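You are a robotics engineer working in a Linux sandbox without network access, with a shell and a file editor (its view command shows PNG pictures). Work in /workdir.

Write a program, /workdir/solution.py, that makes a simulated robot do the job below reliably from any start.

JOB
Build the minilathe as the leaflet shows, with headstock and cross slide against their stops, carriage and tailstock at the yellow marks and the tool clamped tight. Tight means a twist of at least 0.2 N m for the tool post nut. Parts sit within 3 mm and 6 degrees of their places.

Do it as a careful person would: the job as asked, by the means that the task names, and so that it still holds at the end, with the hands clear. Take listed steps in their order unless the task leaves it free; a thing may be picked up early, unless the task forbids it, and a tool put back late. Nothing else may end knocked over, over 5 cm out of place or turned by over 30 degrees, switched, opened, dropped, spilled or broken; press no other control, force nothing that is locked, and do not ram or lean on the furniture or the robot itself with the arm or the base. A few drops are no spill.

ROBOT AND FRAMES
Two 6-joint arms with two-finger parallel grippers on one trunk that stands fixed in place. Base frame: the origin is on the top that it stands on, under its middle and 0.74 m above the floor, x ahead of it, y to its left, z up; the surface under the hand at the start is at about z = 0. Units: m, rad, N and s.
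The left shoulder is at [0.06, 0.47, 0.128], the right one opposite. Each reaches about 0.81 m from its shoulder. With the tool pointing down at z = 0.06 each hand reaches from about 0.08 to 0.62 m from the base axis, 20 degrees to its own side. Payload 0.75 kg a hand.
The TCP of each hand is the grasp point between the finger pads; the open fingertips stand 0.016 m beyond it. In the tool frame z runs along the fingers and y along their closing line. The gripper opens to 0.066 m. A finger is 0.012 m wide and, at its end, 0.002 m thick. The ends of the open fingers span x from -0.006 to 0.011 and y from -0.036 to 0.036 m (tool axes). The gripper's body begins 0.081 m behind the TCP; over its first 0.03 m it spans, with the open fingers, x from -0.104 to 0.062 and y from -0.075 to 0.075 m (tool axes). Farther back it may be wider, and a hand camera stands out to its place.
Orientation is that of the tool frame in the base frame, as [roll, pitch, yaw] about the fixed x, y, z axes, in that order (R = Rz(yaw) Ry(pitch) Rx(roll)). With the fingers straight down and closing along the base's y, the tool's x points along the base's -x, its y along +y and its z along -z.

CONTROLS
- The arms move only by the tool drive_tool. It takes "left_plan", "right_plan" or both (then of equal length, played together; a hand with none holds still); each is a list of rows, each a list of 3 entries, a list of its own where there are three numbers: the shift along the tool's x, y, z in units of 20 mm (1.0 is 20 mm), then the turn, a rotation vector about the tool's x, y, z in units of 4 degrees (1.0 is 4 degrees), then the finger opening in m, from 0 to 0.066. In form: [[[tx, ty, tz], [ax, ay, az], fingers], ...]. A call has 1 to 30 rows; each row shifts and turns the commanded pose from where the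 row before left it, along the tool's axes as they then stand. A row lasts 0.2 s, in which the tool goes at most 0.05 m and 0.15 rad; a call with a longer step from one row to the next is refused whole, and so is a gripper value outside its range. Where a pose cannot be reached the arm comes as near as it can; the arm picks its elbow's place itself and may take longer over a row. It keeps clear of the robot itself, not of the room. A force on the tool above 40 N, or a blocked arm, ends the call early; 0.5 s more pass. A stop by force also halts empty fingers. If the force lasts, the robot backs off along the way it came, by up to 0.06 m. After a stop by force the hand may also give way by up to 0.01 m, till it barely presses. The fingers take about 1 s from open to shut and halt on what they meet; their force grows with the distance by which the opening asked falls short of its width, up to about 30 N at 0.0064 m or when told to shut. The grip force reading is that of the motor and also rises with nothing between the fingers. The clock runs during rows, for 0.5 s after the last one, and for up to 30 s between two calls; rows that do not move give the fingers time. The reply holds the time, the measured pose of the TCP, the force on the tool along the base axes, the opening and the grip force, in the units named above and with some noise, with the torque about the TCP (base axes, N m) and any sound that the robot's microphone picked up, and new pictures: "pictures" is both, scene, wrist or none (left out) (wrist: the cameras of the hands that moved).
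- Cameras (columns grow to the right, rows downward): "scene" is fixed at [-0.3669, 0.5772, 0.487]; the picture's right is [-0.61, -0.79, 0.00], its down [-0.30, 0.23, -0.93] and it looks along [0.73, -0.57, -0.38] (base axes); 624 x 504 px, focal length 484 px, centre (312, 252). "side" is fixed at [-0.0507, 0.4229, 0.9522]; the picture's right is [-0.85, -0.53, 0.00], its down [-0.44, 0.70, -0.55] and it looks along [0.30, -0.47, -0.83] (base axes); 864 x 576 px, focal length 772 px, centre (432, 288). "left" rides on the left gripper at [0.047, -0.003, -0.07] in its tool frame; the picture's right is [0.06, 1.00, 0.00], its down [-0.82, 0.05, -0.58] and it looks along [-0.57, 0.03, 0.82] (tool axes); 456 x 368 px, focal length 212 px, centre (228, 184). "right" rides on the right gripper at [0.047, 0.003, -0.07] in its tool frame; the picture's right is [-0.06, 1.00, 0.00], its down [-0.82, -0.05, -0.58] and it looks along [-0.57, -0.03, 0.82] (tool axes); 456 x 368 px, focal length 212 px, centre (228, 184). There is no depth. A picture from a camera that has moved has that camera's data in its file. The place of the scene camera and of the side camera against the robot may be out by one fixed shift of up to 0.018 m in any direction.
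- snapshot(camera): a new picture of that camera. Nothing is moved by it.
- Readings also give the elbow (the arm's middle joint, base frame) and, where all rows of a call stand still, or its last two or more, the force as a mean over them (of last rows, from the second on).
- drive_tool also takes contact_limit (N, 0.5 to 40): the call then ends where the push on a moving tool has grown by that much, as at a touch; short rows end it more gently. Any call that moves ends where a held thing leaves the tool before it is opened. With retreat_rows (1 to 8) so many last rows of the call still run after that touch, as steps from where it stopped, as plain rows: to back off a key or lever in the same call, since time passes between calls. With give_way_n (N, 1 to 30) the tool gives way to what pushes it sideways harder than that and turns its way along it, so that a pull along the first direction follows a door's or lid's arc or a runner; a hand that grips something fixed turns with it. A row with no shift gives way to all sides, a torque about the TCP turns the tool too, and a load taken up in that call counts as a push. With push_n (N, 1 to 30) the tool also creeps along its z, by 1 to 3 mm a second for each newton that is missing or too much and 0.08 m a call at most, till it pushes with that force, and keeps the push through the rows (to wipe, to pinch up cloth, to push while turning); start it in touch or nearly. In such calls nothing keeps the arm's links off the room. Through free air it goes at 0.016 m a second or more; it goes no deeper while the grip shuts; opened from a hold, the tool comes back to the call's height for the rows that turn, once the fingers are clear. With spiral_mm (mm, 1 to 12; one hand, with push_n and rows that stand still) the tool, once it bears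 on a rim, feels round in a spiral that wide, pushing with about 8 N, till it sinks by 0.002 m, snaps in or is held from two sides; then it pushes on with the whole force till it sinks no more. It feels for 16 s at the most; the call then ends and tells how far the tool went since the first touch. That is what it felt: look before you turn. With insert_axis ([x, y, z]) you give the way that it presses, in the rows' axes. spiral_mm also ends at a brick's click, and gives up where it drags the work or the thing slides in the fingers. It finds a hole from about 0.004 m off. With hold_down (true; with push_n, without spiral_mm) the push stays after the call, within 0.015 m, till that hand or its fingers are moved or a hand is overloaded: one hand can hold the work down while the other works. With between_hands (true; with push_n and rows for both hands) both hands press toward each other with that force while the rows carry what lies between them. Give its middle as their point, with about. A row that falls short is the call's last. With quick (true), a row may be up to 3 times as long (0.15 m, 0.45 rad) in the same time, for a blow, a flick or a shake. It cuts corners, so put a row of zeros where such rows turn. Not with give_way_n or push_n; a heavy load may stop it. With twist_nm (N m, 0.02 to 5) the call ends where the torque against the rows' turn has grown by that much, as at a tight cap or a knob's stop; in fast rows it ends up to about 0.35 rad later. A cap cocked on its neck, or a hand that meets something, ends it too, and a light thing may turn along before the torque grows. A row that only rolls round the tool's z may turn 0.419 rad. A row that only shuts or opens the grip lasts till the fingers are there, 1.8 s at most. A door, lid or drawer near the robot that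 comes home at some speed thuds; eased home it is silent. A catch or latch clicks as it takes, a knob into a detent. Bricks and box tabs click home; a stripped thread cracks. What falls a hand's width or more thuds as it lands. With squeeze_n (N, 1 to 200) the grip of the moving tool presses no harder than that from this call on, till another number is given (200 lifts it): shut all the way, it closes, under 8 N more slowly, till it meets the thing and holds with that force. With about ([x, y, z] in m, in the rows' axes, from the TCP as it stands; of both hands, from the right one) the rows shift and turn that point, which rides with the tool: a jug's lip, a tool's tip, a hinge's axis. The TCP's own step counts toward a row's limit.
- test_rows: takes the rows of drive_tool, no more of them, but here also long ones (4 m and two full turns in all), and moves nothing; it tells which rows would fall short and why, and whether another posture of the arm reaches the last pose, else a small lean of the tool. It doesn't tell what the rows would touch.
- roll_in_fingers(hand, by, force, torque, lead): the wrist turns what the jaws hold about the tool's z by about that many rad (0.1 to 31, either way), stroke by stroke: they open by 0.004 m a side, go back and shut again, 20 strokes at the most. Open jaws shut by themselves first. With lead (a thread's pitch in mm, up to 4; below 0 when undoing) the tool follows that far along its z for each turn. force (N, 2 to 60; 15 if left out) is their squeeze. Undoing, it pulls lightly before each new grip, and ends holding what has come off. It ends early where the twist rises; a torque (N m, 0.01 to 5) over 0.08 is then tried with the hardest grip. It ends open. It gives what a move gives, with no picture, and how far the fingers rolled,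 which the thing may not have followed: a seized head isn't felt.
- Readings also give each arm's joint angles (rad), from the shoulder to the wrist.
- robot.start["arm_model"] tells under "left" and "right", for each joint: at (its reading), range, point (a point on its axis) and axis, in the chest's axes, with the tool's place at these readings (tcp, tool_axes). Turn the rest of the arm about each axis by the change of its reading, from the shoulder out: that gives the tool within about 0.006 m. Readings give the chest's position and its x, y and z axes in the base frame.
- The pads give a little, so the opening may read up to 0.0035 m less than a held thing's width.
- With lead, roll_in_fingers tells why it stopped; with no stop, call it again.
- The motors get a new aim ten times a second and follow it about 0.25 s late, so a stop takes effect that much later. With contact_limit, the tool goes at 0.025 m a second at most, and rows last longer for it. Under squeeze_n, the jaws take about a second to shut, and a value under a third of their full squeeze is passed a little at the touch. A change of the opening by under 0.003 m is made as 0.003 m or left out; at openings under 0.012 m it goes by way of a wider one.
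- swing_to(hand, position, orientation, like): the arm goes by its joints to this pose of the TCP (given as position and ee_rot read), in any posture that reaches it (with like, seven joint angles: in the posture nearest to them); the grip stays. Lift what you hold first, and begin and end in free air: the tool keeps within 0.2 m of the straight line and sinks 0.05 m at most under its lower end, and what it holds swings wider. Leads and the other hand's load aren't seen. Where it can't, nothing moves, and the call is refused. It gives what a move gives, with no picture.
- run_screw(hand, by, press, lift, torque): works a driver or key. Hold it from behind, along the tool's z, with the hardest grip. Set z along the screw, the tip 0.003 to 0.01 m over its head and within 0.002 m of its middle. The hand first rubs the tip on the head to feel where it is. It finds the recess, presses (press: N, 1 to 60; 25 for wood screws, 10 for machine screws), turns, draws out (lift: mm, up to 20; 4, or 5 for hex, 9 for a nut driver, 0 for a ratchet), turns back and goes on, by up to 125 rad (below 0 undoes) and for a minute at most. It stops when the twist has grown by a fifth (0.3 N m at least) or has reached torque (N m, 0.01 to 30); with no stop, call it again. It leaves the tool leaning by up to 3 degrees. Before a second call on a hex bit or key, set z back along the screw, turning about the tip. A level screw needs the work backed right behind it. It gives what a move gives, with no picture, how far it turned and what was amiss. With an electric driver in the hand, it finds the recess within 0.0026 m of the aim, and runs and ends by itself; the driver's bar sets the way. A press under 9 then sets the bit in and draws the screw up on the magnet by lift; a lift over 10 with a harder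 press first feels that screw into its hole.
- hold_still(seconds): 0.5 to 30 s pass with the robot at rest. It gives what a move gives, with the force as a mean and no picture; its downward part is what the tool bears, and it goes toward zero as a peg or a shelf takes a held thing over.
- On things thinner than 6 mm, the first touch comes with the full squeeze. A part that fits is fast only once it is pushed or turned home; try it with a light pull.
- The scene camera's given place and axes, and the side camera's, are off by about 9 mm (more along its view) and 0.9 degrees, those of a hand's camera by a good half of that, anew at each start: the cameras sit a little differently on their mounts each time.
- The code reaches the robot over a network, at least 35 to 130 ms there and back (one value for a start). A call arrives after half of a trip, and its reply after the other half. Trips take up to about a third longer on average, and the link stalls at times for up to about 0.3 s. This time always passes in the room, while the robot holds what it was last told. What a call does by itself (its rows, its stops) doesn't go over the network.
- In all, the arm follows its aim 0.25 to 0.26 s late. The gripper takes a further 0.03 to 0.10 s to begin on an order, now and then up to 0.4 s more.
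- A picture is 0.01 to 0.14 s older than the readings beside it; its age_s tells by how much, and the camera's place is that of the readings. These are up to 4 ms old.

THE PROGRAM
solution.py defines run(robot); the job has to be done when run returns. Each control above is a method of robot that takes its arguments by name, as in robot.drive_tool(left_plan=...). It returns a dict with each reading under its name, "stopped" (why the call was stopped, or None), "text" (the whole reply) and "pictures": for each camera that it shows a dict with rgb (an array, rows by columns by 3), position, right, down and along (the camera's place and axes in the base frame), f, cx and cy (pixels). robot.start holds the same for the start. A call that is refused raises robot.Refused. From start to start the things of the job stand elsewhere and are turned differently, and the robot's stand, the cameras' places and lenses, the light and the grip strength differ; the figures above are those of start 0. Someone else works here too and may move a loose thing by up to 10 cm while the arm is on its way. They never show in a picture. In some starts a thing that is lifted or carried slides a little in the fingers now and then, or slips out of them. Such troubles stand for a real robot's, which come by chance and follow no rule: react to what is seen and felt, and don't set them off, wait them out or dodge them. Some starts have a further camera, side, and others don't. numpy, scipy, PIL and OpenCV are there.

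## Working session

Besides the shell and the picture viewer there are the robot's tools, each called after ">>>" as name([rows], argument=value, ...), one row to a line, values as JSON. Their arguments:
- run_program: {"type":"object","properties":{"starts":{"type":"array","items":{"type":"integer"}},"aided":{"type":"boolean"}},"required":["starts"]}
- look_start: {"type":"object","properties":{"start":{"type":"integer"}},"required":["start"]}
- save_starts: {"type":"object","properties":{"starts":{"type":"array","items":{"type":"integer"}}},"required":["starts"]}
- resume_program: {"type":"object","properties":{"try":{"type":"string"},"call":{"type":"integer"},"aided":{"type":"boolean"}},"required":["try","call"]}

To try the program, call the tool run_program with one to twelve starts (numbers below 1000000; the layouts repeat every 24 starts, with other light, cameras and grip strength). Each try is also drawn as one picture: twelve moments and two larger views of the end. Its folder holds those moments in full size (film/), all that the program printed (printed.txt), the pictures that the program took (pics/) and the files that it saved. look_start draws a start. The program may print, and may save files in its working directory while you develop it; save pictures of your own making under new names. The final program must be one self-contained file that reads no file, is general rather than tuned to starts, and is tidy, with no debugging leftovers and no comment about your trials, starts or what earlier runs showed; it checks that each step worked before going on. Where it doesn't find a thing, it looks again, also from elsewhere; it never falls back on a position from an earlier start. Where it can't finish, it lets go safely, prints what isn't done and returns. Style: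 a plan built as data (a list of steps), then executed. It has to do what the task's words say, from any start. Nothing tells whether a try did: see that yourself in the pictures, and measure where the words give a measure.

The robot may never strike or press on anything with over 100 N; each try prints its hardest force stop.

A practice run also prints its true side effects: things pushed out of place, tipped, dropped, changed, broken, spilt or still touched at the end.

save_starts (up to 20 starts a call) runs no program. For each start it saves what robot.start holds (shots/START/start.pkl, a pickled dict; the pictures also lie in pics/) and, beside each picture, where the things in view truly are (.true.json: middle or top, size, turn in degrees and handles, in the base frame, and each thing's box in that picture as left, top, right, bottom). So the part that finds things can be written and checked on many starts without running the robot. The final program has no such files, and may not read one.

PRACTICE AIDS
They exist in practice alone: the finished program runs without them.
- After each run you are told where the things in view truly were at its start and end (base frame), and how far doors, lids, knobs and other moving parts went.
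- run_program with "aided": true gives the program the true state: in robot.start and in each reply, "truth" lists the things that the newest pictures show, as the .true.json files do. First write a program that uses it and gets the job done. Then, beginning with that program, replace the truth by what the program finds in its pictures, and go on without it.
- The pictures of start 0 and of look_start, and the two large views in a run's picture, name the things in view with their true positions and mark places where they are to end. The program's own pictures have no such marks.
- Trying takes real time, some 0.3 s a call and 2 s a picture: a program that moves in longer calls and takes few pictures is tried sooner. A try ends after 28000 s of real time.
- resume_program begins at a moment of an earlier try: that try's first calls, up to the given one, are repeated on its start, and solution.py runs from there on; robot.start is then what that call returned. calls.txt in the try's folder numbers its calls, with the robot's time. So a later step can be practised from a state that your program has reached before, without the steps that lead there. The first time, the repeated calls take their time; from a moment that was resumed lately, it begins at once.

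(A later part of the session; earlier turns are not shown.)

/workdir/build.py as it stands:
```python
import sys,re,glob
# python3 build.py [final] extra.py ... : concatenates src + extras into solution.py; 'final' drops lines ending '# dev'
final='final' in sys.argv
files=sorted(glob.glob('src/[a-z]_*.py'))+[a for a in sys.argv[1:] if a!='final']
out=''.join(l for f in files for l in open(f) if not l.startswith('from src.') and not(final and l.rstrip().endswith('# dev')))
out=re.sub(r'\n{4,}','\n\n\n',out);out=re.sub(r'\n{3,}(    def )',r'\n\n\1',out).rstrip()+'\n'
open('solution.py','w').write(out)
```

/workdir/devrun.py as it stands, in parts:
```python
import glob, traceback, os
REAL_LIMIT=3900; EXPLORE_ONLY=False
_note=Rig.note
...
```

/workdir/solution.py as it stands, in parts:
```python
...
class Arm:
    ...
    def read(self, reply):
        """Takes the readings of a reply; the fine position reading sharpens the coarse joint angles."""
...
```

```bash
cd /workdir; cat src/j_rig.py
```

```text
from src.i_steps import *  # dev
import pickle, time  # dev
np.set_printoptions(precision=2, suppress=True, linewidth=190)  # dev


# ---------------------------------------------------------------- moving and looking

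class Trouble(Exception):
    """Something didn't go as expected; the step is taken up again from how things then stand."""


class OutOfTime(Exception):
    """The job has taken far longer than it should."""


TIME_LIMIT, TIME_TO_LET_GO = 5000, 400
# The stations of the survey: turns of the waist, and for each in turn the reaches and rolls of the hand.
SURVEY = {"right": (2, 24, 46, 68), "left": (26, 47, 68)}
SWEEPS = ((310, 165), (310, 0), (460, 80), (460, -90)), ((460, -165), (460, 0), (310, -80), (310, 90))
# Where on the table each large thing is looked for: ranges of x and y, and the greatest turn.
FIXTURES = {"leaflet": ((440, 640), (-240, 100), 12), "bed": ((60, 500), (-400, 140), 180),
            "left tray": ((180, 460), (60, 300), 24), "right tray": ((180, 460), (-560, -300), 24),
            "back tray": ((360, 560), (-340, -20), 24)}
SCENERY = ("room", "leaflet", "robot")


class Rig:
    """The robot in its world: moves the arms, takes pictures and finds things."""

    def __init__(self, robot):
        self.robot, self.world = robot, None
        self.arms = [Arm(name, robot.start) for name in SURVEY]
        self.picture, self.support, self.stirred, self.deadline = None, {}, [], robot.start["time"] + TIME_LIMIT
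        self.log, self.time, self.calls, self.tag, self.truth = [], 0, 0, "", []  # dev

    def note(self, *words):  # dev
        print(f"{self.time:6.0f} c{self.calls} p{len(self.log)}", *words, flush=True)  # dev

    def s(self, *things):  # dev
        return " ".join("%.2f/%.0f" % self.support.get(t, (0, 0)) for t in things)  # dev

    def held(self, arm):
        return next((thing for thing in self.world.things if thing.carrier is arm), None)

    def obstacles(self, *but):
        return [thing for thing in self.world.things if thing not in but and not isinstance(thing.carrier, Arm)]

    def sighted(self):
        return [thing for thing in self.obstacles() if thing.missed < LOST]

    def send(self, arm, rows, aims, look=False):
        """Has an arm follow rows that end at joint aims, and takes a picture at the end if asked to look."""
        for first in range(0, len(rows), 30):
            last = min(first + 30, len(rows))
            options = {"pictures": "wrist"} if look and last == len(rows) else {}
            try:
                reply = self.robot.drive_tool(**{arm.name + "_plan": rows[first:last]}, **options)
            except self.robot.Refused as error:
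                raise Trouble(f"the {arm.name} arm refuses: {error}")
            self.keep_truth(reply.get("truth") or [])  # dev
            self.time, self.calls = reply["time"], self.calls + 1  # dev
            arm.read(reply)
            arm.aim = aims[last - 1]
            if reply["time"] > self.deadline:
                raise OutOfTime("time is up")
            if reply["stopped"] or "out of reach" in reply["text"]:
                self.note("STOP", reply["stopped"], reply["text"][-200:].replace("\n", " "))  # dev
                arm.aim, arm.anchored, arm.stops = arm.q, False, arm.stops + 1
                raise Trouble(f"the {arm.name} arm stopped short")
            if "sound" in reply["text"] or "heard" in reply["text"]: self.note("SOUND", reply["text"][-200:].replace("\n", " "))  # dev
        self.last = dict(trim=arm.trim, aim=arm.aim, force=reply[arm.name + "_force"], truth=reply.get("truth"))  # dev
        if look:
            self.picture = HandPicture(arm, reply["pictures"][arm.name])
            self.see(self.picture)

    def drive(self, arm, postures, look=True, learn=0.4, **push):
        """Takes an arm through postures, a row or more to each, and learns a share of how far it ends off the last."""
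        aims, lead = arm.aims(np.array(postures), **push)
        self.send(arm, *arm.rows(np.r_[aims, aims[-1:]]), look)
        arm.trim = np.clip(arm.trim + learn * np.clip(arm.q - postures[-1], -DEG, DEG) * np.abs(lead), -1.5 * DEG, 1.5 * DEG)
        return self.picture

    def roll(self, arm, angle, look=True):
        """Turns a hand about its own axis."""
        shares = np.r_[np.linspace(0, 1, int(abs(angle) / 0.25) + 2), 1]
        rows = [[[0, 0, 0], [0, 0, share * float(angle) / (4 * DEG)], arm.fingers / 1000] for share in np.diff(shares).tolist()]
        self.send(arm, rows, arm.aim + np.outer(shares[1:] * angle, np.arange(6) == 5), look)

    def doubt(self, thing, expected=FAIR_SUPPORT):
        """By how many edge marks the last picture falls short of an expected support for a thing."""
        support, length = self.support.get(thing, (0, 0))
        return (expected - support) * length

    def stir(self, thing, share, handled=False):
        """Allows for a touch having moved a thing, more so if it's itself handled, and all that carries it."""
        self.stirred = [thing] * handled + [link for link in thing.chain[handled:] if slides(link)]
        for link in thing.chain:
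            self.world.loosen(link, share / 4 if link.name == "bed" else share)

    def see(self, picture):
        """Brings the world up to date by a picture, following things that have been shifted a little."""
        if self.world:
            picture.mask_fingers()
            watched = [thing for thing in self.world.things if thing.name not in SCENERY and thing.missed < LOST]
            self.support = self.world.see(picture, watched)
            for thing in sorted(self.support, key=self.doubt, reverse=True)[:2]:
                movers = [link for link in thing.chain if link in self.stirred or isinstance(link.carrier, Arm)]
                movers = movers if mounting(thing) else [thing] * (thing.name not in CRADLES)
                before = [link.T for link in movers], self.support.get(thing, 0)  # dev
                if self.doubt(thing) > 3 and any(self.world.follow(picture, link, 1, is_possible) for link in movers):
                    self.support = self.world.see(picture, watched)
                    self.note("  followed", thing.name, np.round(before[1], 2), self.s(thing), *(gap(T, link.T) / six(1, 1) for T, link in zip(before[0], movers)))  # dev
            for thing in self.support:
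                if not mounting(thing):
                    thing.missed = max(thing.missed + self.doubt(thing, 0.25 if thing.name in CRADLES else 0.4), 0)
            self.stirred = []
        self.log.append(dict(self.last, tag=self.tag, call=self.calls, time=self.time, arm=picture.arm.name, q=picture.q, width=picture.width, T=picture.T, tool=picture.arm.tool(), calibration=picture.arm.calibration, mount=picture.arm.mount, f=picture.f, jpg=cv2.imencode(".jpg", picture.rgb, [cv2.IMWRITE_JPEG_QUALITY, 96, cv2.IMWRITE_JPEG_SAMPLING_FACTOR, cv2.IMWRITE_JPEG_SAMPLING_FACTOR_444])[1], things=[(t.name, t.T, getattr(t.carrier, "name", None), self.support.get(t)) for t in self.world.things] if self.world else []))  # dev

    def measure(self, thing, trials, pictures):
        """Moves a thing to the one of some poses that pictures bear out clearly better, if any. Returns how well they do."""
        others, start, frame = self.obstacles(thing), thing.local, thing.local @ inv(thing.T)
        pictures = [picture for picture in pictures if picture.may_show(thing)]

        def worth(T):
            thing.local = frame @ T
            return sum(e.length * (e.support() - 0.45) for e in fit(thing, pictures, others, [1], 0.3 * thing.play))

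        worths = np.array([worth(T) for T in (thing.T, *trials)])
        thing.local = start
        if worths.max() > worths[0] + TELLTALE:
            self.note("  measured", thing.name, worths.round())  # dev
            self.world.put(thing, trials[worths.argmax() - 1], thing.play, thing.carrier)
            for picture in pictures:
                self.see(picture)
        return worths.max()

    def anchor(self, arm):
        """Makes the robot's own aim for an arm the one that is kept here."""
        T = arm.frames(arm.aim)[0]
        with suppress(self.robot.Refused):
            arm.read(self.robot.swing_to(hand=arm.name, position=(T[:3, 3] / 1000).tolist(),
                                         orientation=Rotation.from_matrix(T[:3, :3]).as_euler("xyz").tolist()))
            arm.anchored = True
            self.calls += 1  # dev

    def go(self, arm, goal, look=True):
        """Moves an arm round the things to a posture, slowly where it comes near them; the other arm waits aside."""
        if not np.isfinite(goal).all():
            raise Trouble(f"the {arm.name} arm can't reach")
        for other in self.arms:
            if other is not arm and norm(other.q - other.parked) > 8 * DEG and goal is not arm.parked:
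                self.go(other, other.parked, look=False)
        found = route(arm, goal, self.obstacles(), self.held(arm))
        if not found:
            raise Trouble(f"the {arm.name} arm has no free way")
        postures, gaps = np.r_[[arm.q], found[0]], found[1]
        pace = np.minimum(np.clip(gaps / AMPLE, 0.3, 0.95), top_pace(postures[1:])) / min(1 + arm.stops, 3)
        rows = np.r_[0, np.cumsum(duration(arm, postures[:-1], postures[1:]) / pace)]
        times = np.r_[np.arange(0.5, rows[-1] - 0.8), max(rows[-1] - 0.3, 0), rows[-1]]
        postures = np.transpose([np.interp(times, rows, joint) for joint in postures.T])
        arm.trim = arm.trim * np.exp(-norm(goal - arm.q) / (400 * DEG))
        picture = self.drive(arm, postures, look and arm.anchored, learn=0.25)
        arm.stops = 0
        if not arm.anchored:
            self.anchor(arm)
            picture = self.drive(arm, [goal], look)
        return picture

    def shift_to(self, arm, T, look=True, **options):
        """Moves the tool straight to a nearby pose."""
        start = arm.tool()
        change = gap(start, T)
        count = int(max(norm(change[:3]) / 9, norm(change[3:]) / (3 * DEG))) + 1
        postures = arm.solve(nudge(start, np.outer(np.arange(1, count + 1) / count, change)))
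        if not np.isfinite(postures).all():
            raise Trouble(f"the {arm.name} arm can't reach")
        return self.drive(arm, postures, look, **options)

    def set_fingers(self, arm, opening, look=False):
        arm.fingers = float(min(opening, OPEN))
        self.send(arm, [[[0, 0, 0], [0, 0, 0], arm.fingers / 1000]], [arm.aim], look)

    def look(self, arm):
        self.set_fingers(arm, arm.fingers, look=True)

    def get_clear(self, arm):
        """Takes an empty hand just far enough away that nothing is between its fingers or beside them."""
        tool = arm.tool()
        tools = np.r_[tool @ pose(np.outer((20, 40, 70, 100), -Z)), moved(tool, np.outer((40, 80, 140), Z))]
        postures = np.array([q for q in (arm.q, *arm.solve(tools), arm.parked) if np.isfinite(q[0])])
        gaps = np.min([arm_room(arm, postures, opening, self.obstacles()) for opening in np.linspace(0, OPEN, 5)], 0)
        first = np.minimum(gaps, 7).argmax()
        if first:
            self.go(arm, postures[first])

    def open_to(self, arm, opening):
        """Sets the fingers of an empty hand, in free air."""
        if abs(min(opening, OPEN) - arm.fingers) > 1:
            self.get_clear(arm)
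            self.set_fingers(arm, opening)

    def survey(self, arms, aside=0):
        """Pictures of the whole table from well above it."""
        pictures = []
        for arm in arms:
            self.open_to(arm, OPEN)
            for n, waist in enumerate(SURVEY[arm.name]):
                for reach, roll in SWEEPS[(n + bool(aside)) % 2]:
                    goal = arm.station(waist + aside, reach, roll)
                    with suppress(Trouble):
                        pictures.append(self.go(arm, goal) if self.world else self.drive(arm, [goal]))
            self.go(arm, arm.parked, look=False) if self.world else self.drive(arm, [arm.parked], look=False)
        return pictures

    def explore(self):
        """Calibrates the arms and finds the room, the trays, the bed and the parts."""
        for arm in self.arms:
            self.anchor(arm)
            self.drive(arm, [arm.parked], look=False)
        pictures = self.survey(self.arms)
        self.world = world = World(self.arms, calibrate(self.arms, pictures))
        for shape, T in [(TRUNK, shift())] + [(ARM_FOOT, shift(*arm.shoulder[:2])) for arm in self.arms]:
            world.put(Thing("robot", shape, T), T, FIXED)
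        search, missing = Search(pictures, world.things), [step.part for step in PLAN]
        for name, ranges in FIXTURES.items():
            thing = find_fixture(search, name, *ranges).thing
            world.put(thing, thing.T, FIXED if name in SCENERY else LEVEL)
            search.explain(thing)
            for part, cradle in CRADLES.get(name, ()):
                T = thing.T @ cradle
                find = search.polish(part, T, search.views_of(apply(T, SHAPES[part].centre), 8))
                if find.support > FAIR_SUPPORT:
                    world.put(find.thing, find.thing.T, LYING)
                    missing.remove(part)
        self.room = find_room(search)
        world.put(self.room, self.room.T, FIXED)
        del search
        for picture in pictures:
            world.see(picture, [thing for thing in world.things if thing.name not in SCENERY])
        for picture in pictures:
            world.change_posture(picture.arm, picture.q + np.pi)
            picture.T = picture.arm.camera(picture.q)
        self.note("missing", missing)  # dev
        for thing in self.find(missing, pictures):
            missing.remove(thing.name)
        if missing:
            self.find(missing, self.survey(self.arms, -9))

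    def views(self, spot, distance, count, earlier=()):
        """Makes some earlier pictures of a spot up to a number, from other sides."""
        pictures = list(earlier)
        for arm in sorted(self.arms, key=lambda arm: norm(arm.shoulder - spot)):
            while len(pictures) < count and not self.held(arm):
                goal = viewpoint(arm, spot, distance, self.obstacles(), [p.T[:3, 3] for p in pictures])
                if goal is None:
                    break
                try:
                    self.open_to(arm, OPEN)
                    pictures.append(self.go(arm, goal))
                except Trouble:
                    break
        return pictures

    def examine(self, thing, names, earlier, others):
        """Looks closely at a roughly placed thing. Returns the named parts that it may be, each in its likeliest pose."""
        self.tag = "inspect " + thing.name  # dev
        close, others = self.views(thing.middle, 25 + thing.shape.radius, 3), self.sighted() + others
        search = Search(close + earlier, others)
        finds = rivals(search, thing, names, list(range(len(search.pictures))))
        if max(finds).support < CLEAR_SUPPORT:
            finds += identify(search, thing.middle, sorted(set(names)))
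        best = max(finds).thing
        for count in (3, 5, 7):
            close = self.views(best.middle, 25 + best.shape.radius, count, close)
            fit(best, close, others, (2, 1.2, 0.8), LYING)
            turned, lead = other_way_round(best, close, others)
            self.note("   way round", best.name, len(close), round(lead, 1))  # dev
            best.local = turned if lead > 0 else best.local
            if abs(lead) > TELLTALE:
                break
        self.note("close", thing.name, thing.middle, len(close), [(f.thing.name, round(f.evidence), round(float(f.support), 2)) for f in finds])  # dev
        return [find for find in finds if find.support > FAIR_SUPPORT]

    def find(self, names, pictures, around=None):
        """Looks for parts in some pictures, then closely at each place where one seems to lie. Returns those found."""
        corner = self.room.T[:2, 3]
        low, high = np.array([-20, corner[1]]), corner + (0, 965)
        if around is not None:
            low, high = np.maximum(low, around[:2] - 170), np.minimum(high, around[:2] + 170)
        search = Search(pictures, self.sighted())
        places = find_parts(search, names, search.spots(low, high, 12 + 2 * len(names)))
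        self.note("rough", [[(f.thing.name, round(f.evidence), round(float(f.support), 2)) for f in finds] for finds in places])  # dev
        places = [finds for finds in places if any(find in finds for find in share_out(places, names))]
        rough = sorted((max(finds).thing for finds in places), key=lambda thing: (thing.middle[1] < 0, thing.middle[1]))
        backing = {thing: [pictures[n] for n in search.views_of(thing.middle, 3)] for thing in rough}
        del search
        for thing in rough:
            self.world.put(thing, thing.T, FIXED)
            thing.missed = LOST
        try:
            places = [self.examine(thing, names, backing[thing], [other for other in rough if other is not thing]) for thing in rough]
        finally:
            self.world.things = [thing for thing in self.world.things if thing not in rough]
        found = [find.thing for find in share_out(places, names)]
        for thing in found:
            self.world.put(thing, thing.T, LYING)
        return found
```

```bash
cd /workdir; cat src/i_steps.py src/g_world.py
```

```text
from src.h_plan import *  # dev


# ---------------------------------------------------------------- the leaflet's steps

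@dataclass(eq=False)
class Step:
    """A part goes to its seat on another along a way, which is given in the other's frame, from a depth before the seat.

    Its kind is "stop" or "mark" where it slides in a slot to one of these, "shaft" where it's pushed home sideways,
    "drop" where it's lowered, and "screw" for the nut. A step isn't backed if a push would slide the other part away.
    The approach leads from before the opening out into free air. The part may cover an earlier one, which then can't be
    put right any more, and it may serve as a handle by which the sliding parts under it are drawn to their places.
    """
    part: str
    onto: str
    seat: np.ndarray
    way: np.ndarray
    depth: float
    kind: str
    backed: bool = True
    approach: tuple = (0, 0, LIFT)
    covers: str = None
    handle: bool = False

    @property
    def slides(self):
        return self.kind in ("stop", "mark")

    @property
    def lead(self):
        """The point of the part that enters first."""
        return self.way * (SHAPES[self.part].solids[0].corners @ self.way).max() * self.slides

    @property
    def play(self):
        return play(six(0.3 + (2.5 if self.slides else 1.2) * np.abs(self.way @ self.seat[:3, :3]), 0.7))

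    @property
    def hold(self):
        """How far the part has to be in to stay there when it's let go."""
        return {"drop": 3, "screw": 1.5}.get(self.kind, min(self.depth / 2, 28))

    def pose_at(self, part, onto, short=0.0):
        """The part's pose a distance short of its seat, turned as near to its present pose as its symmetry allows."""
        twins = onto.T @ moved(self.seat, -short * self.way) @ symmetries(self.part)
        T = twins[norm(gap(twins, part.T)[:, 3:]).argmin()]
        return T @ turn(Z, rotvec(inv(T) @ part.T)[2] / DEG * part.shape.round)

    def errors(self, part, onto):
        """How far a part is short of its seat, its leading point off to the side, and by what angle it's turned."""
        seat, way = self.pose_at(part, onto), onto.T[:3, :3] @ self.way
        off = apply(part.T, self.lead) - apply(seat, self.lead)
        return -off @ way, off - (off @ way) * way, norm(gap(seat, part.T)[3:])

    def has_entered(self, part, onto, by=2):
        short, aside, angle = self.errors(part, onto)
        return -40 < short < self.depth - by and norm(aside) < 4 and angle < 12 * DEG


PLAN = [
    Step("headstock", "bed", shift(-99.3, 0, 44), -X, 260, "stop"),
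    Step("gear", "headstock", shift(-25.8, 0, SPINDLE_HEIGHT) @ turn(Y, -90), X, 14.3, "shaft", backed=False),
    Step("chuck", "headstock", shift(25, 0, SPINDLE_HEIGHT) @ turn(Y, 90), -X, 14.8, "shaft"),
    Step("motor", "headstock", shift(0, 0, 55.9), -Z, 9.5, "drop", handle=True),
    Step("guard", "bed", shift(-136.8, 0, 10.1), -Z, 11.7, "drop", approach=(-32, 0, 12), covers="gear"),
    Step("carriage", "bed", shift(6, 0, 44.1), -X, 151.8, "mark"),
    Step("slide", "carriage", shift(0, -13.8, 15.9), Y, 75.6, "stop"),
    Step("post", "slide", shift(0, -12, 9.9), -Z, 29.6, "drop"),
    Step("tool", "post", shift(-9.9, -2, 3.9), -Z, 4.8, "drop", covers="post"),
    Step("ring", "post", shift(0, 0, 11.9), -Z, 17.7, "drop", covers="tool"),
    Step("nut", "ring", shift(0, 0, 7.8), -Z, 9.9, "screw", covers="ring", handle=True),
    Step("tailstock", "bed", shift(96, 0, 44.1), -X, 61.7, "mark"),
    Step("centre", "tailstock", shift(7, 0, SPINDLE_HEIGHT) @ turn(Y, -90), X, 28.8, "shaft", backed=False),
    Step("stop", "bed", shift(144.3, 0, 10.1), -Z, 11.7, "drop"),
    Step("wheel", "slide", shift(0, -49.9, 4.7) @ turn(X, 90), Y, 14.8, "shaft"),
    Step("wheel", "tailstock", shift(22, 0, SPINDLE_HEIGHT) @ turn(Y, 90), -X, 14.4, "shaft", backed=False),
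]
LINE_UP = 5


def mounting(thing):
    """The step that has put a thing on what carries it; None if it's loose or held."""
    onto = thing.carrier.name if thing.carrier else None
    return next((step for step in PLAN if (step.part, step.onto) == (thing.name, onto)), None)


def slides(thing):
    return bool(mounting(thing)) and mounting(thing).slides


def is_possible(thing):
    """Whether a thing's pose isn't one beyond a seat that would have stopped it."""
    step = mounting(thing)
    return not step or step.kind == "mark" or step.errors(thing, thing.carrier)[0] > -2


def way_home(thing):
    """The shift that would bring a mounted thing to its place, by its own slot and those of the parts that carry it."""
    total = np.zeros(3)
    for link in filter(slides, thing.chain):
        step = mounting(link)
        short = step.errors(link, link.carrier)[0]
        total += link.carrier.T[:3, :3] @ step.way * (max(short, 0) if step.kind == "stop" else short)
    return total


def seat_places(step, onto, start=None):
    """The ways onto a seat: all the way in, or in a slot also part way, from outside or from a distance in the slot."""
    first = step.depth + LINE_UP if start is None else start
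    ends = [0]
    if step.slides:
        ends += [end for end in np.arange(step.depth - 50, 10, -35) if end < first - 20]
    places = []
    for end in ends:
        distances = np.linspace(first, end, int(abs(first - end) / 25) + 2)
        path = onto.T @ moved(step.seat, -np.outer(distances, step.way))
        if start is None:
            path = np.r_[moved(path[0], np.outer((1, 0.65, 0.3), onto.T[:3, :3] @ step.approach)), path]
        cost = (REGRIP_COST + end / 50) * (end > 0)
        places += [Place(path @ twin, RELEASE_GAP, cost, step.kind, end) for twin in symmetries(step.part)]
    return places


def rehearsal(T):
    """Each step, with the thing that its part goes onto and all that stands built by then, for a bed at a pose."""
    built = [Thing("bed", SHAPES["bed"], T)]
    for step in PLAN:
        yield step, next(thing for thing in built if thing.name == step.onto), built
        built = built + [Thing(step.part, SHAPES[step.part], next(thing.T for thing in built if thing.name == step.onto) @ step.seat)]


def buildable(arms, T, things):
    """Whether every part can be brought to its seat on a bed at a pose; those at the ends are tried first."""
    stages = sorted(rehearsal(T), key=lambda stage: -norm((stage[1].T @ stage[0].seat - T)[:2, 3]))
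    return all(fitting(arms, [place for place in seat_places(step, onto) if not place.short], grips(step.part), things + built)
               for step, onto, built in stages)


# ---------------------------------------------------------------- dragging the bed

DRAG_STRIDE, BED_PIVOT = 15, 125
BED_OUTLINE = skin([box("black", 155.7, 44.8, (4, 8))], 14)


def dragged(T, at, by):
    """The bed's pose after its point at a distance along it has been shifted; its other end trails."""
    point = apply(T, at * X) + by
    along = unit(point - apply(T, -np.sign(at) * BED_PIVOT * X)) * np.sign(at)
    return pose(point, np.c_[along, np.cross(Z, along), Z]) @ shift(-at)


def awkwardness(arms, T):
    """For a bed at a pose: by how many degrees an arm's waist would be overturned to hold a hand above either end."""
    ends = apply(T, np.outer(SIDES, 165 * X))[:, None, :2] - [arm.shoulder[:2] for arm in arms]
    waists = np.abs(np.arctan2(ends[..., 1], ends[..., 0])) / DEG + np.maximum(np.abs(norm(ends) - 410) - 190, 0)
    return np.maximum(waists.min(1) - 70, 0).max()


def plan_drag(arms, bed, fixed, loose):
    """The easiest drag after which the lathe can be built, and the loose things that are in its way; or None."""
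    options, least = [], min(room(fixed, apply(bed.T, BED_OUTLINE), table=False) - 1, 10)
    for at, angle in product((-100, -60, 60, 110), range(-100, 101, 10)):
        way, path = turn(Z, angle)[:3, 0] * np.sign(at) * DRAG_STRIDE, [bed.T]
        for _ in range(19):
            path = path + [dragged(path[-1], at, path[-1][:3, :3] @ way)]
            if room(fixed, apply(path[-1], BED_OUTLINE), table=False) < least:
                break
            if awkwardness(arms, path[-1]) < 13:
                blockers = in_the_way(loose, apply(np.array(path), BED_OUTLINE), 15)
                options.append((len(path) + 4 * len(blockers) + awkwardness(arms, path[-1]), at, np.array(path), blockers))
    for cost, at, path, blockers in sorted(options, key=lambda option: option[0])[:100]:
        things = fixed + [thing for thing in loose if thing not in blockers]
        there, back = Place(path, PICK_GAP), Place(path[::-1], PICK_GAP)
        holds = fitting(arms, [there], pinched("bed", Y, 45.6, (at, 0, 32), 9, 0), things, 4)
        holds = [hold for hold in holds if hand_way(*hold, back, things)[1] > 2]
        if holds and buildable(arms, path[-1], fixed):
            return Move(*holds[0], back, there, cost), blockers
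    return None
from src.f_find import *  # dev


# ---------------------------------------------------------------- what is where

LEAST_SUPPORT = 0.3


def play(spread, frame=np.eye(4)):
    """The play of a thing that may move by a spread along the axes of a frame, which is given in its own."""
    R = frame[:3, :3]
    return np.block([[R, np.tensordot(frame[:3, 3], CROSS, 1) @ R], [0 * R, R]]) * spread


def play_in_hand(grip):
    """The play of a part that the tool holds at a pose in the part's frame."""
    return play(six((1.0, 0.3, 1.0), (1, 2.5, 1)), grip)


FIXED, LEVEL, LYING = play(six(0, 0)), play(six((2, 2, 0), (0, 0, 1))), play(six(1.5, 3))


class World:
    """The known things and the arms' errors, all kept up to date from pictures by one Kalman filter."""

    def __init__(self, arms, covariance):
        size = len(CALIBRATION_SPREAD)
        self.slots = {arm: slice(n * size, (n + 1) * size) for n, arm in enumerate(arms)}
        self.postures = {arm: arm.q + np.pi for arm in arms}
        self.covariance, self.things = covariance, []

    def put(self, thing, T, play, carrier=None):
        """Starts afresh on a thing, at a pose that is known to within its play."""
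        if thing not in self.slots:
            self.slots[thing] = slice(len(self.covariance), len(self.covariance) + 6)
            self.covariance = np.pad(self.covariance, (0, 6))
        if thing not in self.things:
            self.things.append(thing)
        self.covariance[self.slots[thing]] = self.covariance[:, self.slots[thing]] = 0
        thing.carrier, thing.local, thing.play, thing.missed = carrier, inv(carrier.T) @ T if carrier else T, play, 0
        self.loosen(thing, 1)

    def loosen(self, thing, share):
        """Allows for a thing's having moved by a share of its play."""
        self.covariance[self.slots[thing], self.slots[thing]] += share ** 2 * thing.play @ thing.play.T

    def follow(self, picture, thing, reach, is_possible):
        """Looks within a thing's play for a pose that a picture bears out clearly better. Returns whether there is one."""
        start = best = thing.local
        others = [t for t in self.things if t is not thing and picture.may_show(t)]
        slack = reach * thing.play * (norm(thing.play.T) > 1 if len(thing.chain) > 1 else 1)

        def worth(widths, share):
            return sum(e.length * (e.support() - 0.62) for e in fit(thing, [picture], others, widths, share * slack))

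        least = max(worth([1], 0), 0) + 7
        for size in np.linspace(0, 4, 12 * reach):
            thing.local = stepped(start, slack @ RANDOM.normal(size=6) * size)
            gain = worth((6, 3, 1.5, 0.8), 3 / np.sqrt(reach))
            shifted = np.linalg.pinv(slack) @ gap(np.eye(4), inv(start) @ thing.local)
            if gain > least and np.abs(shifted).max() < 8 and is_possible(thing):
                best, least = thing.local, gain
        thing.local = best
        if best is not start:
            self.put(thing, thing.T, thing.play, thing.carrier)
        return best is not start

    def change_posture(self, arm, q):
        """The part of an arm's errors that goes with its posture fades as it moves."""
        kept = np.exp(-0.02 - norm(q - self.postures[arm]) / (40 * DEG))
        slot = slice(self.slots[arm].stop - 6, self.slots[arm].stop)
        self.postures[arm], arm.calibration = q, np.r_[arm.calibration[:-6], kept * arm.calibration[-6:]]
        self.covariance[slot] *= kept
        self.covariance[:, slot] *= kept
        self.covariance[slot, slot] += (1 - kept ** 2) * np.diag(POSTURE_SPREAD ** 2)

    def jacobian(self, picture, thing, points, slopes):
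        """How offsets across a thing's edges change with the filter's state."""
        J = np.zeros((len(points), len(self.covariance)))
        for link in thing.chain:
            J[:, self.slots[link]] = gradients(link.T, points, slopes)
        if thing.chain[-1].carrier is not picture.arm:
            J[:, self.slots[picture.arm]] = -gradients(picture.T, points, slopes) @ picture.sway
        return J

    def see(self, picture, things):
        """Corrects the state by some things' edges in a picture. Returns the support and the length of each one's edges."""
        arm = picture.arm
        self.change_posture(arm, picture.q)
        scene = [t for t in self.things if picture.may_show(t)]
        things = [t for t in things if t in scene]
        before, calibration = {t: t.local for t in self.things}, arm.calibration

        def move(step):
            arm.calibration = calibration + step[self.slots[arm]]
            picture.T = arm.camera(picture.q)
            for thing, local in before.items():
                thing.local = stepped(local, step[self.slots[thing]])

        def doubt(edges):
            points, _, slopes = edges.now()
            J = self.jacobian(picture, edges.thing, points, slopes)
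            return np.clip(np.sqrt((J @ self.covariance * J).sum(1).mean()), 1.3, 6)

        def settle(found, widths, step):
            for share in (0, 0, 0.3, 0.6, 1, 1):
                H, b = 0 * self.covariance, 0 * step
                for edges, width in zip(found, widths):
                    points, slopes, away, weights = edges.equations(width ** (1 - share) * 0.7 ** share)
                    J = self.jacobian(picture, edges.thing, points, slopes)
                    H, b = H + J.T * weights @ J, b + J.T @ (weights * away)
                covariance = np.linalg.solve(np.eye(len(H)) + self.covariance @ H, self.covariance)
                step = covariance @ (b + H @ step)
                move(step)
            return step, covariance

        zero, support = np.zeros(len(self.covariance)), {}
        move(zero)
        first = [e for e in (Edges(picture, t, scene, 14) for t in things) if e.length > 8]
        while True:
            step, covariance = settle(first, [doubt(e) for e in first], zero)
            found = [Edges(picture, e.thing, scene, 4) if np.abs(e.now()[1]).max() > 2.5 else e for e in first]
            if found != first:
                step, covariance = settle([e for e in found if len(e)], np.ones(len(found)), step)
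            support.update((e.thing, (e.support(), e.length)) for e in found)
            if all(support[e.thing][0] > LEAST_SUPPORT for e in first):
                self.covariance = (covariance + covariance.T) / 2
                return support
            first = [e for e in first if support[e.thing][0] > LEAST_SUPPORT]
            move(zero)
```

```bash
cd /workdir; sed -i 's/^REAL_LIMIT=3900/REAL_LIMIT=4200/' devrun.py; python3 build.py devrun.py; cat > lint.py <<'E'
import ast,builtins,sys,symtable,re
src=open('solution.py').read()
tree=ast.parse(src)
ns={}
exec(compile(src,'solution.py','exec'),ns)
def walk(t):
    for s in t.get_symbols():
        if s.is_global() and s.is_referenced() and s.get_name() not in ns and not hasattr(builtins,s.get_name()): print('undefined',s.get_name(),t.get_name(),t.get_lineno())
    for c in t.get_children(): walk(c)
walk(symtable.symtable(src,'s','exec'))
# attributes of self
defined=set(re.findall(r'def (\w+)',src))
for n in ast.walk(tree):
    if isinstance(n,ast.Attribute) and isinstance(n.ctx,ast.Store): defined.add(n.attr)
    if isinstance(n,ast.ClassDef):
        for b in n.body:
            if isinstance(b,ast.AnnAssign): defined.add(b.target.id)
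            if isinstance(b,ast.Assign):
                for t in b.targets:
                    for x in ast.walk(t):
                        if isinstance(x,ast.Name): defined.add(x.id)
import numpy as np
from scipy.spatial.transform import Rotation
known=set(dir(np.zeros(1)))|set(dir([]))|set(dir({}))|set(dir(''))|set(dir(set()))|set(dir(Rotation))|set(dir(np.random.default_rng()))
for n in ast.walk(tree):
    if isinstance(n,ast.Attribute) and n.attr not in defined and n.attr not in known:
        base=ast.unparse(n.value)
        if base.split('.')[0] not in('np','cv2','ndimage','pickle','time','signal','sys','traceback','resource','os'): print('attr?',ast.unparse(n),n.lineno)
# unused globals
names=[k for k in ns if not k.startswith('__')]
for k in names:
    if len(re.findall(r'\b'+k+r'\b',src))<2: print('unused',k)
for k in set(re.findall(r'def (\w+)',src)):
    if len(re.findall(r'\b'+k+r'\b',src))<2 and not k.startswith('__'): print('unused def',k)
E
OMP_NUM_THREADS=1 python3 lint.py; cat resume.txt; cat t73.py
```

```text
undefined index top 0
undefined name top 0
undefined degrees top 0
undefined up top 0
undefined angle top 0
undefined spot top 0
attr? sift.detectAndCompute 796
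attr? matcher.knnMatch 802
attr? cKDTree(places[hit]).query 918
attr? self.slots[arm].stop 1251
attr? rig.__dict__ 2872
attr? self.slots[arm].stop 1251
attr? robot.start 1882
attr? self.robot.Refused 1908
attr? self.robot.Refused 1990
attr? robot.start 2914
attr? robot.start 1883
attr? self.robot.drive_tool 1907
attr? self.robot.swing_to 1991
attr? self.__dict__ 2852
attr? o.__name__ 2858
attr? o.__name__ 2858
attr? cKDTree(b).query 1146
attr? robot.start 2912
attr? best.queryIdx 805
attr? best.trainIdx 805
attr? __import__('traceback').print_exc 2801
attr? __import__('traceback').print_exc 2822
attr? key.pt 798
unused field
unused glob
unused os
unused _note
unused def persistent_id
unused def persistent_load
/workdir/runs/024_start0/ck470.pkl
from t55 import *
from src.l_job import *
S=load_ck('runs/030_start43/ck430.pkl'); B=Builder.__new__(Builder); S['parts']={PLAN[i]:p for i,p in S['parts'].items()}; B.__dict__.update(S)
a=B.arms[0]; nut=B.held(a); g=B.hold(a)[1]; print(g.T, g.width, nut.T[:3,3])
step=PLAN[10]; onto=B.named('ring'); print(onto.T[:3,2])
for p in seat_places(step,onto)[::4]:
    q,l=hand_way(a,g,p,B.obstacles()); print((p.path[-1]@g.T)[2,2],l,q[0]/DEG)
print([(x.T[:3,2].round(2),x.T[2,3]) for x in grips('nut') if x.T[2,2]<-.99])
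```

```bash
cd /workdir; cat src/h_plan.py
```

```text
from src.g_world import *  # dev


# ---------------------------------------------------------------- keeping clear

def skin(solids, spacing):
    """Points spread over the surfaces of solids."""
    points = []
    for solid in solids:
        first, second = np.split(solid.corners, 2)
        for ring in np.linspace(first, second, int(norm(second - first).max() / spacing) + 2):
            for a, b in zip(ring, np.roll(ring, 1, 0)):
                points += list(np.linspace(a, b, int(norm(b - a) / spacing) + 1, endpoint=False))
        points += [(corner + end.mean(0)) / 2 for end in (first, second) for corner in end]
    points = np.array(points)
    return points[np.unique(np.rint(points / (0.2 * spacing)), axis=0, return_index=True)[1]]


FINGER_SKIN, HAND_SKIN = skin(fingers(0.02)[:4], 10), skin(HAND + fingers(OPEN)[4:], 26)
FINGER_CORNERS, HAND_CORNERS = Shape(*fingers(0.02)[:4]).corners, Shape(*HAND).corners
AMPLE = 30.0


@cache
def part_skin(shape):
    return skin(shape.solids, 12)


def opened(points, opening):
    """Points on the shut fingers, at an opening."""
    return points + np.outer(np.sign(points[:, 1]), Y) * opening / 2


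def hand_skin(opening):
    """Points on the hand in the tool's frame, and the margin that each one keeps."""
    tips = opened(FINGER_SKIN, opening)
    return np.r_[tips, HAND_SKIN], np.r_[(FINGERTIP[2] - tips[:, 2]) / 30, np.full(len(HAND_SKIN), 5)]


def room(things, points, margins=0.0, table=True):
    """For each set of points: the least gap between balls round them and the things, up to AMPLE."""
    flat, margins = points.reshape(-1, 3), np.broadcast_to(margins, points.shape[:-1]).ravel()
    bottom = flat[:, 2] - margins
    least = np.minimum(bottom, AMPLE) if table else np.full(len(flat), AMPLE)
    low, high = flat.min(0) - margins.max() - AMPLE, flat.max(0) + margins.max() + AMPLE
    for thing in things:
        T = thing.T
        corners = apply(T, thing.shape.corners)
        first, last = corners.min(0), corners.max(0)
        if np.all((last > low) & (first < high)):
            near = np.flatnonzero(bottom < last[2] + AMPLE)
            near = near[np.maximum(first - flat[near], flat[near] - last).max(1) - margins[near] < least[near]]
            least[near] = np.minimum(least[near], thing.shape.distance(apply(inv(T), flat[near])) - margins[near])
    return least.reshape(points.shape[:-1]).min(-1)


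def arm_room(arm, q, opening, things, held=None):
    """The least gap between the things and an arm, with what it holds, in each of several postures."""
    _, joints, axes = arm.frames(q)
    shoulder, elbow, wrist = np.moveaxis(joints[:, 1:4], 1, 0)
    bend = shoulder + (rot(-UPPER_ARM[0] / UPPER_ARM[2] * axes[:, 1]) @ (elbow - shoulder)[..., None])[..., 0]
    links = np.moveaxis(np.r_[np.linspace(shoulder, bend, 7)[4:], np.linspace(elbow, wrist, 8)], 0, 1)
    points, margins = hand_skin(opening)
    if held:
        points = np.r_[points, apply(arm.eye() @ held.local, part_skin(held.shape))]
        margins = np.pad(margins, (0, len(points) - len(margins)))
    things = things + [Thing("robot", OWN_FOOT, shift(*arm.shoulder[:2]))]
    return room(things, np.concatenate([links, apply(arm.tool(q), points)], 1), np.r_[np.linspace(52, 40, 11), margins])


def duration(arm, first, second):
    """Roughly how many rows an arm takes from one posture to another."""
    change = np.abs(second - first)
    return np.maximum(norm(change * (450, 450, 350, 150, 200, 0)) / 42, norm(change) / 0.14)


def top_pace(q):
    """The share of the full speed at which a nearly stretched arm doesn't take its own friction for a force on the tool."""
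    return np.clip((q[..., 2] / DEG - 30) / 42, 0.25, 1)


def route(arm, goal, things, held=None):
    """Closely spaced postures that lead an arm clear of the things to a goal, and the room at each; or None."""
    start, tight = arm.q, np.inf
    between = np.array([start, (start + goal) / 2, goal])
    raised = arm.solve(moved(arm.tool(between)[:, None], np.outer((25, 60, 120, 200), Z))).reshape(-1, 6)
    leant = (between[:, None] + np.array([(0, -15, 0, 0, 0, 0), (0, -20, -15, 0, 25, 0)]) * DEG).reshape(-1, 6)
    for scattered in (0, 40):
        tried = np.linspace(start, goal, scattered) + RANDOM.normal(size=(scattered, 6)) * 20 * DEG - np.array([0, 15, 0, 0, 0, 0]) * DEG
        nodes = np.r_[raised[np.isfinite(raised[:, 0])], leant, tried, [arm.parked]]
        nodes = np.r_[[start, goal], np.clip(nodes, JOINT_LOW, JOINT_HIGH)]
        gaps = arm_room(arm, nodes, arm.fingers, things, held)
        tight = min(4, gaps[:2].min() - 1)
        nodes = nodes[(gaps > 10) | (np.arange(len(nodes)) < 2)]
        costs, legs = duration(arm, nodes[:, None], nodes) + 1, {}
        for _ in range(150):
            lengths, before = shortest_path(costs, indices=0, return_predecessors=True)
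            if not np.isfinite(lengths[1]):
                break
            pairs = [(before[1], 1)]
            while pairs[0][0]:
                pairs.insert(0, (before[pairs[0][0]], pairs[0][0]))
            fresh = [pair for pair in pairs if pair not in legs]
            if not fresh:
                return tuple(np.concatenate(part) for part in zip(*map(legs.get, pairs)))
            for i, j in fresh:
                postures = np.linspace(nodes[i], nodes[j], int(2 * costs[i, j]) + 1)[1:]
                gaps = arm_room(arm, postures, arm.fingers, things, held)
                legs[i, j] = postures, gaps
                low = np.maximum(100 - arm.frames(postures)[0][:, 2, 3], 0)
                risks = ((AMPLE - gaps) / 12) ** 2 + (low / 40) ** 2 + 1 / top_pace(postures) - 1
                costs[i, j] += risks.sum() if gaps.min() > tight else np.inf
    return None


def viewpoint(arm, spot, distance, things, earlier):
    """A posture from which the camera has a good view of a spot between the fingers, unlike earlier views; or None."""
    leans = [turn(rot(Z * way * DEG) @ X, tilt) for tilt in (18, 36) for way in range(0, 360, 45)] + [shift()]
    tools = pose(spot) @ np.array(leans)[:, None] @ turn(Z, np.arange(0, 360, 30)) @ turn(Y, 180) @ shift(5, 0, -distance)
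    q = arm.solve(tools.reshape(-1, 4, 4))
    q = q[np.isfinite(q[:, 0])]
    eyes = arm.camera(q)[:, :3, 3]
    sights = unit(eyes - spot)
    novelty = np.min([norm(sights - unit(eye - spot)) for eye in earlier] + [np.full(len(q), 1.3)], 0)
    costs = strain(q) + duration(arm, arm.q, q) / 25 - 6 * novelty + 4 * np.abs(sights[:, 2] - 0.7)
    around, others = spot + 15 * VIEWS[::15], [thing for thing in things if norm(thing.middle - spot) > 20]
    best, least = None, np.inf
    for n in np.argsort(costs)[:200]:
        if costs[n] < least:
            hidden = (cast(others, eyes[n], unit(around - eyes[n]))[0] < norm(around - eyes[n]) - 30).mean()
            if hidden < 0.75 and costs[n] + 8 * hidden < least and arm_room(arm, q[n:n + 1], OPEN, things)[0] > 14:
                best, least = q[n], costs[n] + 8 * hidden
    return best


# ---------------------------------------------------------------- choosing grips

STAND_OFF, LIFT, PICK_GAP, RELEASE_GAP, LEAST_ROOM, THIN, REGRIP_COST = 40, 30, 5, 3, 0.4, 16, 6
PAD_MIDDLE = 2.5


@dataclass(eq=False)
class Grip:
    """The tool's pose in a part's frame."""
    T: np.ndarray
    width: float
    cost: float = 0


@dataclass
class Place:
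    """The poses through which a held part comes to rest, or backwards, through which it's taken away.

    The gap is the room for each finger as it comes or goes. A thin part that lies askew is twisted into the last pose as
    the fingers shut.
    """
    path: np.ndarray
    gap: float
    cost: float = 0
    kind: str = "rest"
    short: float = 0
    askew: Thing = None


def pinched(name, axis, width, middle, depth, cost):
    """The grips all round a closing line that don't touch the part elsewhere."""
    other = np.roll(axis, 1)
    poses = (pose(middle, np.array([np.c_[np.cross(side * axis, other), side * axis, other] for side in SIDES]))[:, None]
             @ turn(Y, np.arange(0, 360, 15)) @ shift(-PAD_MIDDLE * (name != "nut"), 0, depth - FINGERTIP[2])).reshape(-1, 4, 4)
    points, margins = hand_skin(width + 2 * RELEASE_GAP)
    clear = room([Thing(name, SHAPES[name], shift())], apply(poses, points), margins, table=False) > 0.5
    return [Grip(T, width, cost) for T in poses[clear]]


@cache
def grips(name):
    """All the good ways to grip a part."""
    return [grip for rank, (axis, width, middle, depths) in enumerate(PINCHES[name]) for depth in depths
            for grip in pinched(name, axis, width, middle, depth, rank + 0.7 * (depth < depths[0]))]


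@cache
def odd_grips(name):
    """Shallower grips, and grips away from the middle of the faces."""
    shape, found = SHAPES[name], []
    for rank, (axis, width, middle, depths) in enumerate(PINCHES[name]):
        asides = [] if shape.round else [by * np.roll(axis, n) for by in (-20, -9, 9, 20) for n in (1, 2)]
        for aside, less in [(0 * X, 2), (0 * X, 4)] + [(aside, 0) for aside in asides] + [(aside, 3) for aside in asides]:
            if shape.distance(middle + 1.2 * aside + np.outer(SIDES, axis) * (width / 2 - 1.2)).max() < 0.3 or not aside.any():
                found += pinched(name, axis, width, middle + aside, depths[-1] - less, rank + 2 + less / 3 + norm(aside) / 10)
    return found


def symmetries(name, flips=False):
    """The turns that leave a part as it is."""
    shape = SHAPES[name]
    turns = turn(Z, np.arange(0, 360, 15 if shape.round else 180 if name == "stop" else 360))
    return np.r_[turns, turns @ pose(2 * shape.centre) @ turn(X, 180)] if flips and name == "ring" else turns


def from_above(T, height=LIFT):
    return moved(T, np.outer((height, height / 3, 0), Z))


def pick_places(part):
    """The ways to take up a loose part: as it lies, or twisting it a little."""
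    T = moved(part.T, Z * max(-apply(part.T, part.shape.corners)[:, 2].min(), 0))
    places = [Place(from_above(T @ twin), PICK_GAP) for twin in symmetries(part.name, flips=True)]
    for degrees in (-36, -18, 18, 36) * any(width < THIN for _, width, *_ in PINCHES[part.name]) * (not part.shape.round):
        twisted = pose(part.middle) @ turn(Z, degrees) @ pose(-part.middle) @ T
        places.append(Place(from_above(twisted), 2.5 * PICK_GAP, 5 + abs(degrees) / 8, askew=Thing(part.name, part.shape, T)))
    return places


def rests(part, things, ups, avoided=()):
    """Places where a part can be set down on the free table with one of some axes up, well away from avoided things."""
    places, spots = [], np.c_[even_points(260) * (440, 760) + (90, -440), np.full(260, 6)]
    free = np.minimum(clearance(things, spots, table=False), clearance(avoided, spots, table=False) - 60)
    for rank, up in enumerate(ups):
        T = pose(R=Rotation.align_vectors(Z, up)[0].as_matrix()) @ pose(-part.shape.centre)
        corners = apply(T, part.shape.corners)
        spare = free - norm(corners[:, :2]).max()
        chosen = np.flatnonzero(spare > 10)[:60]
        for n, yaw in product(chosen, np.arange(0, 360, 30)):
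            rest = shift(*spots[n, :2], -corners[:, 2].min()) @ turn(Z, yaw + 7 * n) @ T
            places.append(Place(from_above(rest), PICK_GAP, 0.7 * rank + 8 / spare[n]))
    return places


def strain(q):
    """A cost for joints near the ends of their ranges."""
    return 2 * np.exp(-np.minimum(q - JOINT_LOW, JOINT_HIGH - q) / (7 * DEG)).sum(-1)


def rough_costs(arms, places, choices):
    """For each place, and each arm with each grip: a lower bound of the cost of holding the part there."""
    tools = np.array([place.path[-1] for place in places])[:, None] @ np.array([grip.T for grip in choices])
    corners = np.array([np.r_[HAND_CORNERS, opened(FINGER_CORNERS, grip.width + 2 * RELEASE_GAP)] for grip in choices])
    lowest = np.concatenate([np.einsum("pgi,gci->pgc", some[..., 2, :3], corners, optimize=True).min(-1)
                             for some in np.array_split(tools, len(tools) // 100 + 1)]) + tools[..., 2, 3]
    costs = np.full((len(arms),) + lowest.shape, np.inf)
    for arm, cost in zip(arms, costs):
        stretch = norm(apply(tools, -WRIST_TO_TCP * Z) - arm.shoulder) / (norm(UPPER_ARM) + FOREARM)
        near = (lowest > 0.5) & (stretch < 1)
        cost[near] = (np.nan_to_num(strain(arm.solve(tools[near], exact=False)), nan=np.inf)
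                      + 3.5 * (1 + tools[near][:, 2, 2]) + 2 * stretch[near] ** 6)
    return np.hstack(costs + [grip.cost for grip in choices]) + [[place.cost] for place in places]


def hand_way(arm, grip, place, things):
    """The postures in which an arm holds a part along a place's path, and the least room on that and on the way out."""
    tools, count = place.path @ grip.T, len(place.path)
    q = arm.solve(np.r_[tools, tools[-1] @ pose(np.outer((0, 0.2, 0.5, 1), -STAND_OFF * Z))])
    unfit = (place.kind == "screw" and tools[-1, 2, 2] > -0.995) or (place.askew and grip.width > THIN)
    if unfit or not np.abs(np.diff(q, axis=0)).max() < 25 * DEG:
        return q, 0
    least = arm_room(arm, q[count:], min(grip.width + 2 * place.gap, OPEN), things + [place.askew] * bool(place.askew)).min()
    return q, min(least, arm_room(arm, q[:count], grip.width, things).min()) if least > LEAST_ROOM else 0


def fitting(arms, places, choices, things, count=1):
    """The first few pairs of an arm and one of some grips, cheapest first, that have room at one of the places."""
    if not choices:
        return []
    costs, holds, found = rough_costs(arms, places, choices), list(product(arms, choices)), []
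    order = np.argsort(costs, axis=None)[:np.isfinite(costs).sum()]
    for row, column in zip(*np.unravel_index(order[::len(order) // 1500 + 1], costs.shape)):
        if len(found) < count and holds[column] not in found and hand_way(*holds[column], places[row], things)[1] > LEAST_ROOM:
            found.append(holds[column])
    return found


def in_the_way(things, points, margin):
    return [thing for thing in things if room([thing], points, table=False).min() < margin]


def blur(arm, grip, part, things, picture):
    """How far a gripped part's origin could be off without the hand's camera showing it, in pictures like a given one."""
    view = copy(picture)
    view.arm, view.width, view.usable, view.T = arm, grip.width, picture.usable.copy(), part.T @ grip.T @ arm.eye()
    view.mask_fingers()
    edges, steps = Edges(view, part, [part] + [thing for thing in things if view.may_show(thing)], 0), play_in_hand(grip.T)
    points, _, slopes = edges.now()
    J = gradients(part.T, points, slopes) @ steps
    return np.sqrt(np.trace(steps[:3] @ np.linalg.solve(np.eye(6) + J.T * edges.trust @ J / np.hypot(1, edges.length / 50), steps[:3].T)))


def further_cost(arm, grip, place, part, things, picture):
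    """What a place costs beyond the rough cost: for tight room, strain, a poor view and likeness to failed tries."""
    q, least = hand_way(arm, grip, place, things)
    if least <= LEAST_ROOM:
        return np.inf
    seen = blur(arm, grip, Thing(part.name, part.shape, place.path[-1]), things, picture)
    failed = sum(4 * np.exp(-norm(gap(tool, place.path[-1] @ grip.T) / six(40, 25)) ** 2) for tool in part.failed_tries)
    return (strain(q).max() - strain(q[len(place.path) - 1]) + 4 / least + failed
            + (1 if place.kind == "rest" else 4) * max(seen - 0.25, 0))


def cheapest(picks, seats, stops):
    """Rows and columns of the cheapest way from a pick to a seat in cost tables, with up to three stops to change grip."""
    values = [seats.min(0)]
    for _ in range(3 if len(stops) else 0):
        onward = (stops + values[-1]).min(1)[:, None]
        values.append(np.minimum(values[0], REGRIP_COST + (stops + onward).min(0)))
    totals = picks.min(0) + values[-1]
    column = totals.argmin()
    chain = [(picks[:, column].argmin(), column)]
    while values.pop()[column] < seats[:, column].min():
        onward = stops + values[-1]
        row = (stops[:, column] + onward.min(1)).argmin()
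        chain += [(len(picks) + len(seats) + row, column), (len(picks) + len(seats) + row, onward[row].argmin())]
        column = chain[-1][1]
    return chain + [(len(picks) + seats[:, column].argmin(), column)], totals.min()


@dataclass
class Move:
    """One arm takes a part at one place and brings it to another."""
    arm: Arm
    grip: Grip
    source: Place
    target: Place
    cost: float


def plan_move(arms, part, sources, targets, things, picture, holding=None):
    """The first move of the cheapest way to bring a part to one of the targets, or None. Holding is an arm and its grip."""
    if not targets:
        return None
    choices = grips(part.name) + ([holding[1]] if holding else [])
    for places in (targets,) if holding else (sources, targets):
        if len(fitting(arms, places, choices, things, 2)) < 2:
            choices = choices + [grip for _, grip in fitting(arms, places, odd_grips(part.name), things, 12)]
    places, ends = sources + targets, [len(sources), len(sources) + len(targets)]
    costs, checked, best = rough_costs(arms, places, choices), set(), None
    holds = list(product(arms, choices))
    if holding:
        costs[:ends[0]] = np.inf
        costs[0, holds.index(holding)] = 0
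        checked.add((0, holds.index(holding)))
    for ups in ([], RESTS[part.name][:1], RESTS[part.name][1:]):
        more = rests(part, things, ups) if sources[0].kind != "slot" else []
        if more:
            rough = rough_costs(arms, more, choices)
            useful = np.flatnonzero(np.isfinite(rough).any(1))
            places, costs = places + [more[row] for row in useful], np.r_[costs, rough[useful]]
        for patience in np.arange(0.3, 25, 0.03):
            chain, bound = cheapest(*np.split(costs, ends))
            if bound == np.inf or (best and best.cost < bound + patience):
                break
            for row, column in chain:
                if (row, column) not in checked and bound < np.inf:
                    extra = further_cost(*holds[column], places[row], part, things, picture)
                    costs[row, column], bound = costs[row, column] + extra, bound + extra
                    checked.add((row, column))
            if bound < (best.cost if best else np.inf):
                best = Move(*holds[chain[0][1]], places[chain[0][0]], places[chain[1][0]], bound)
        STATS.append(round(patience / .03))  # dev
        if best and best.cost < REGRIP_COST * (4 if ups else 2):
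            break
    return best


STATS = []  # dev
```

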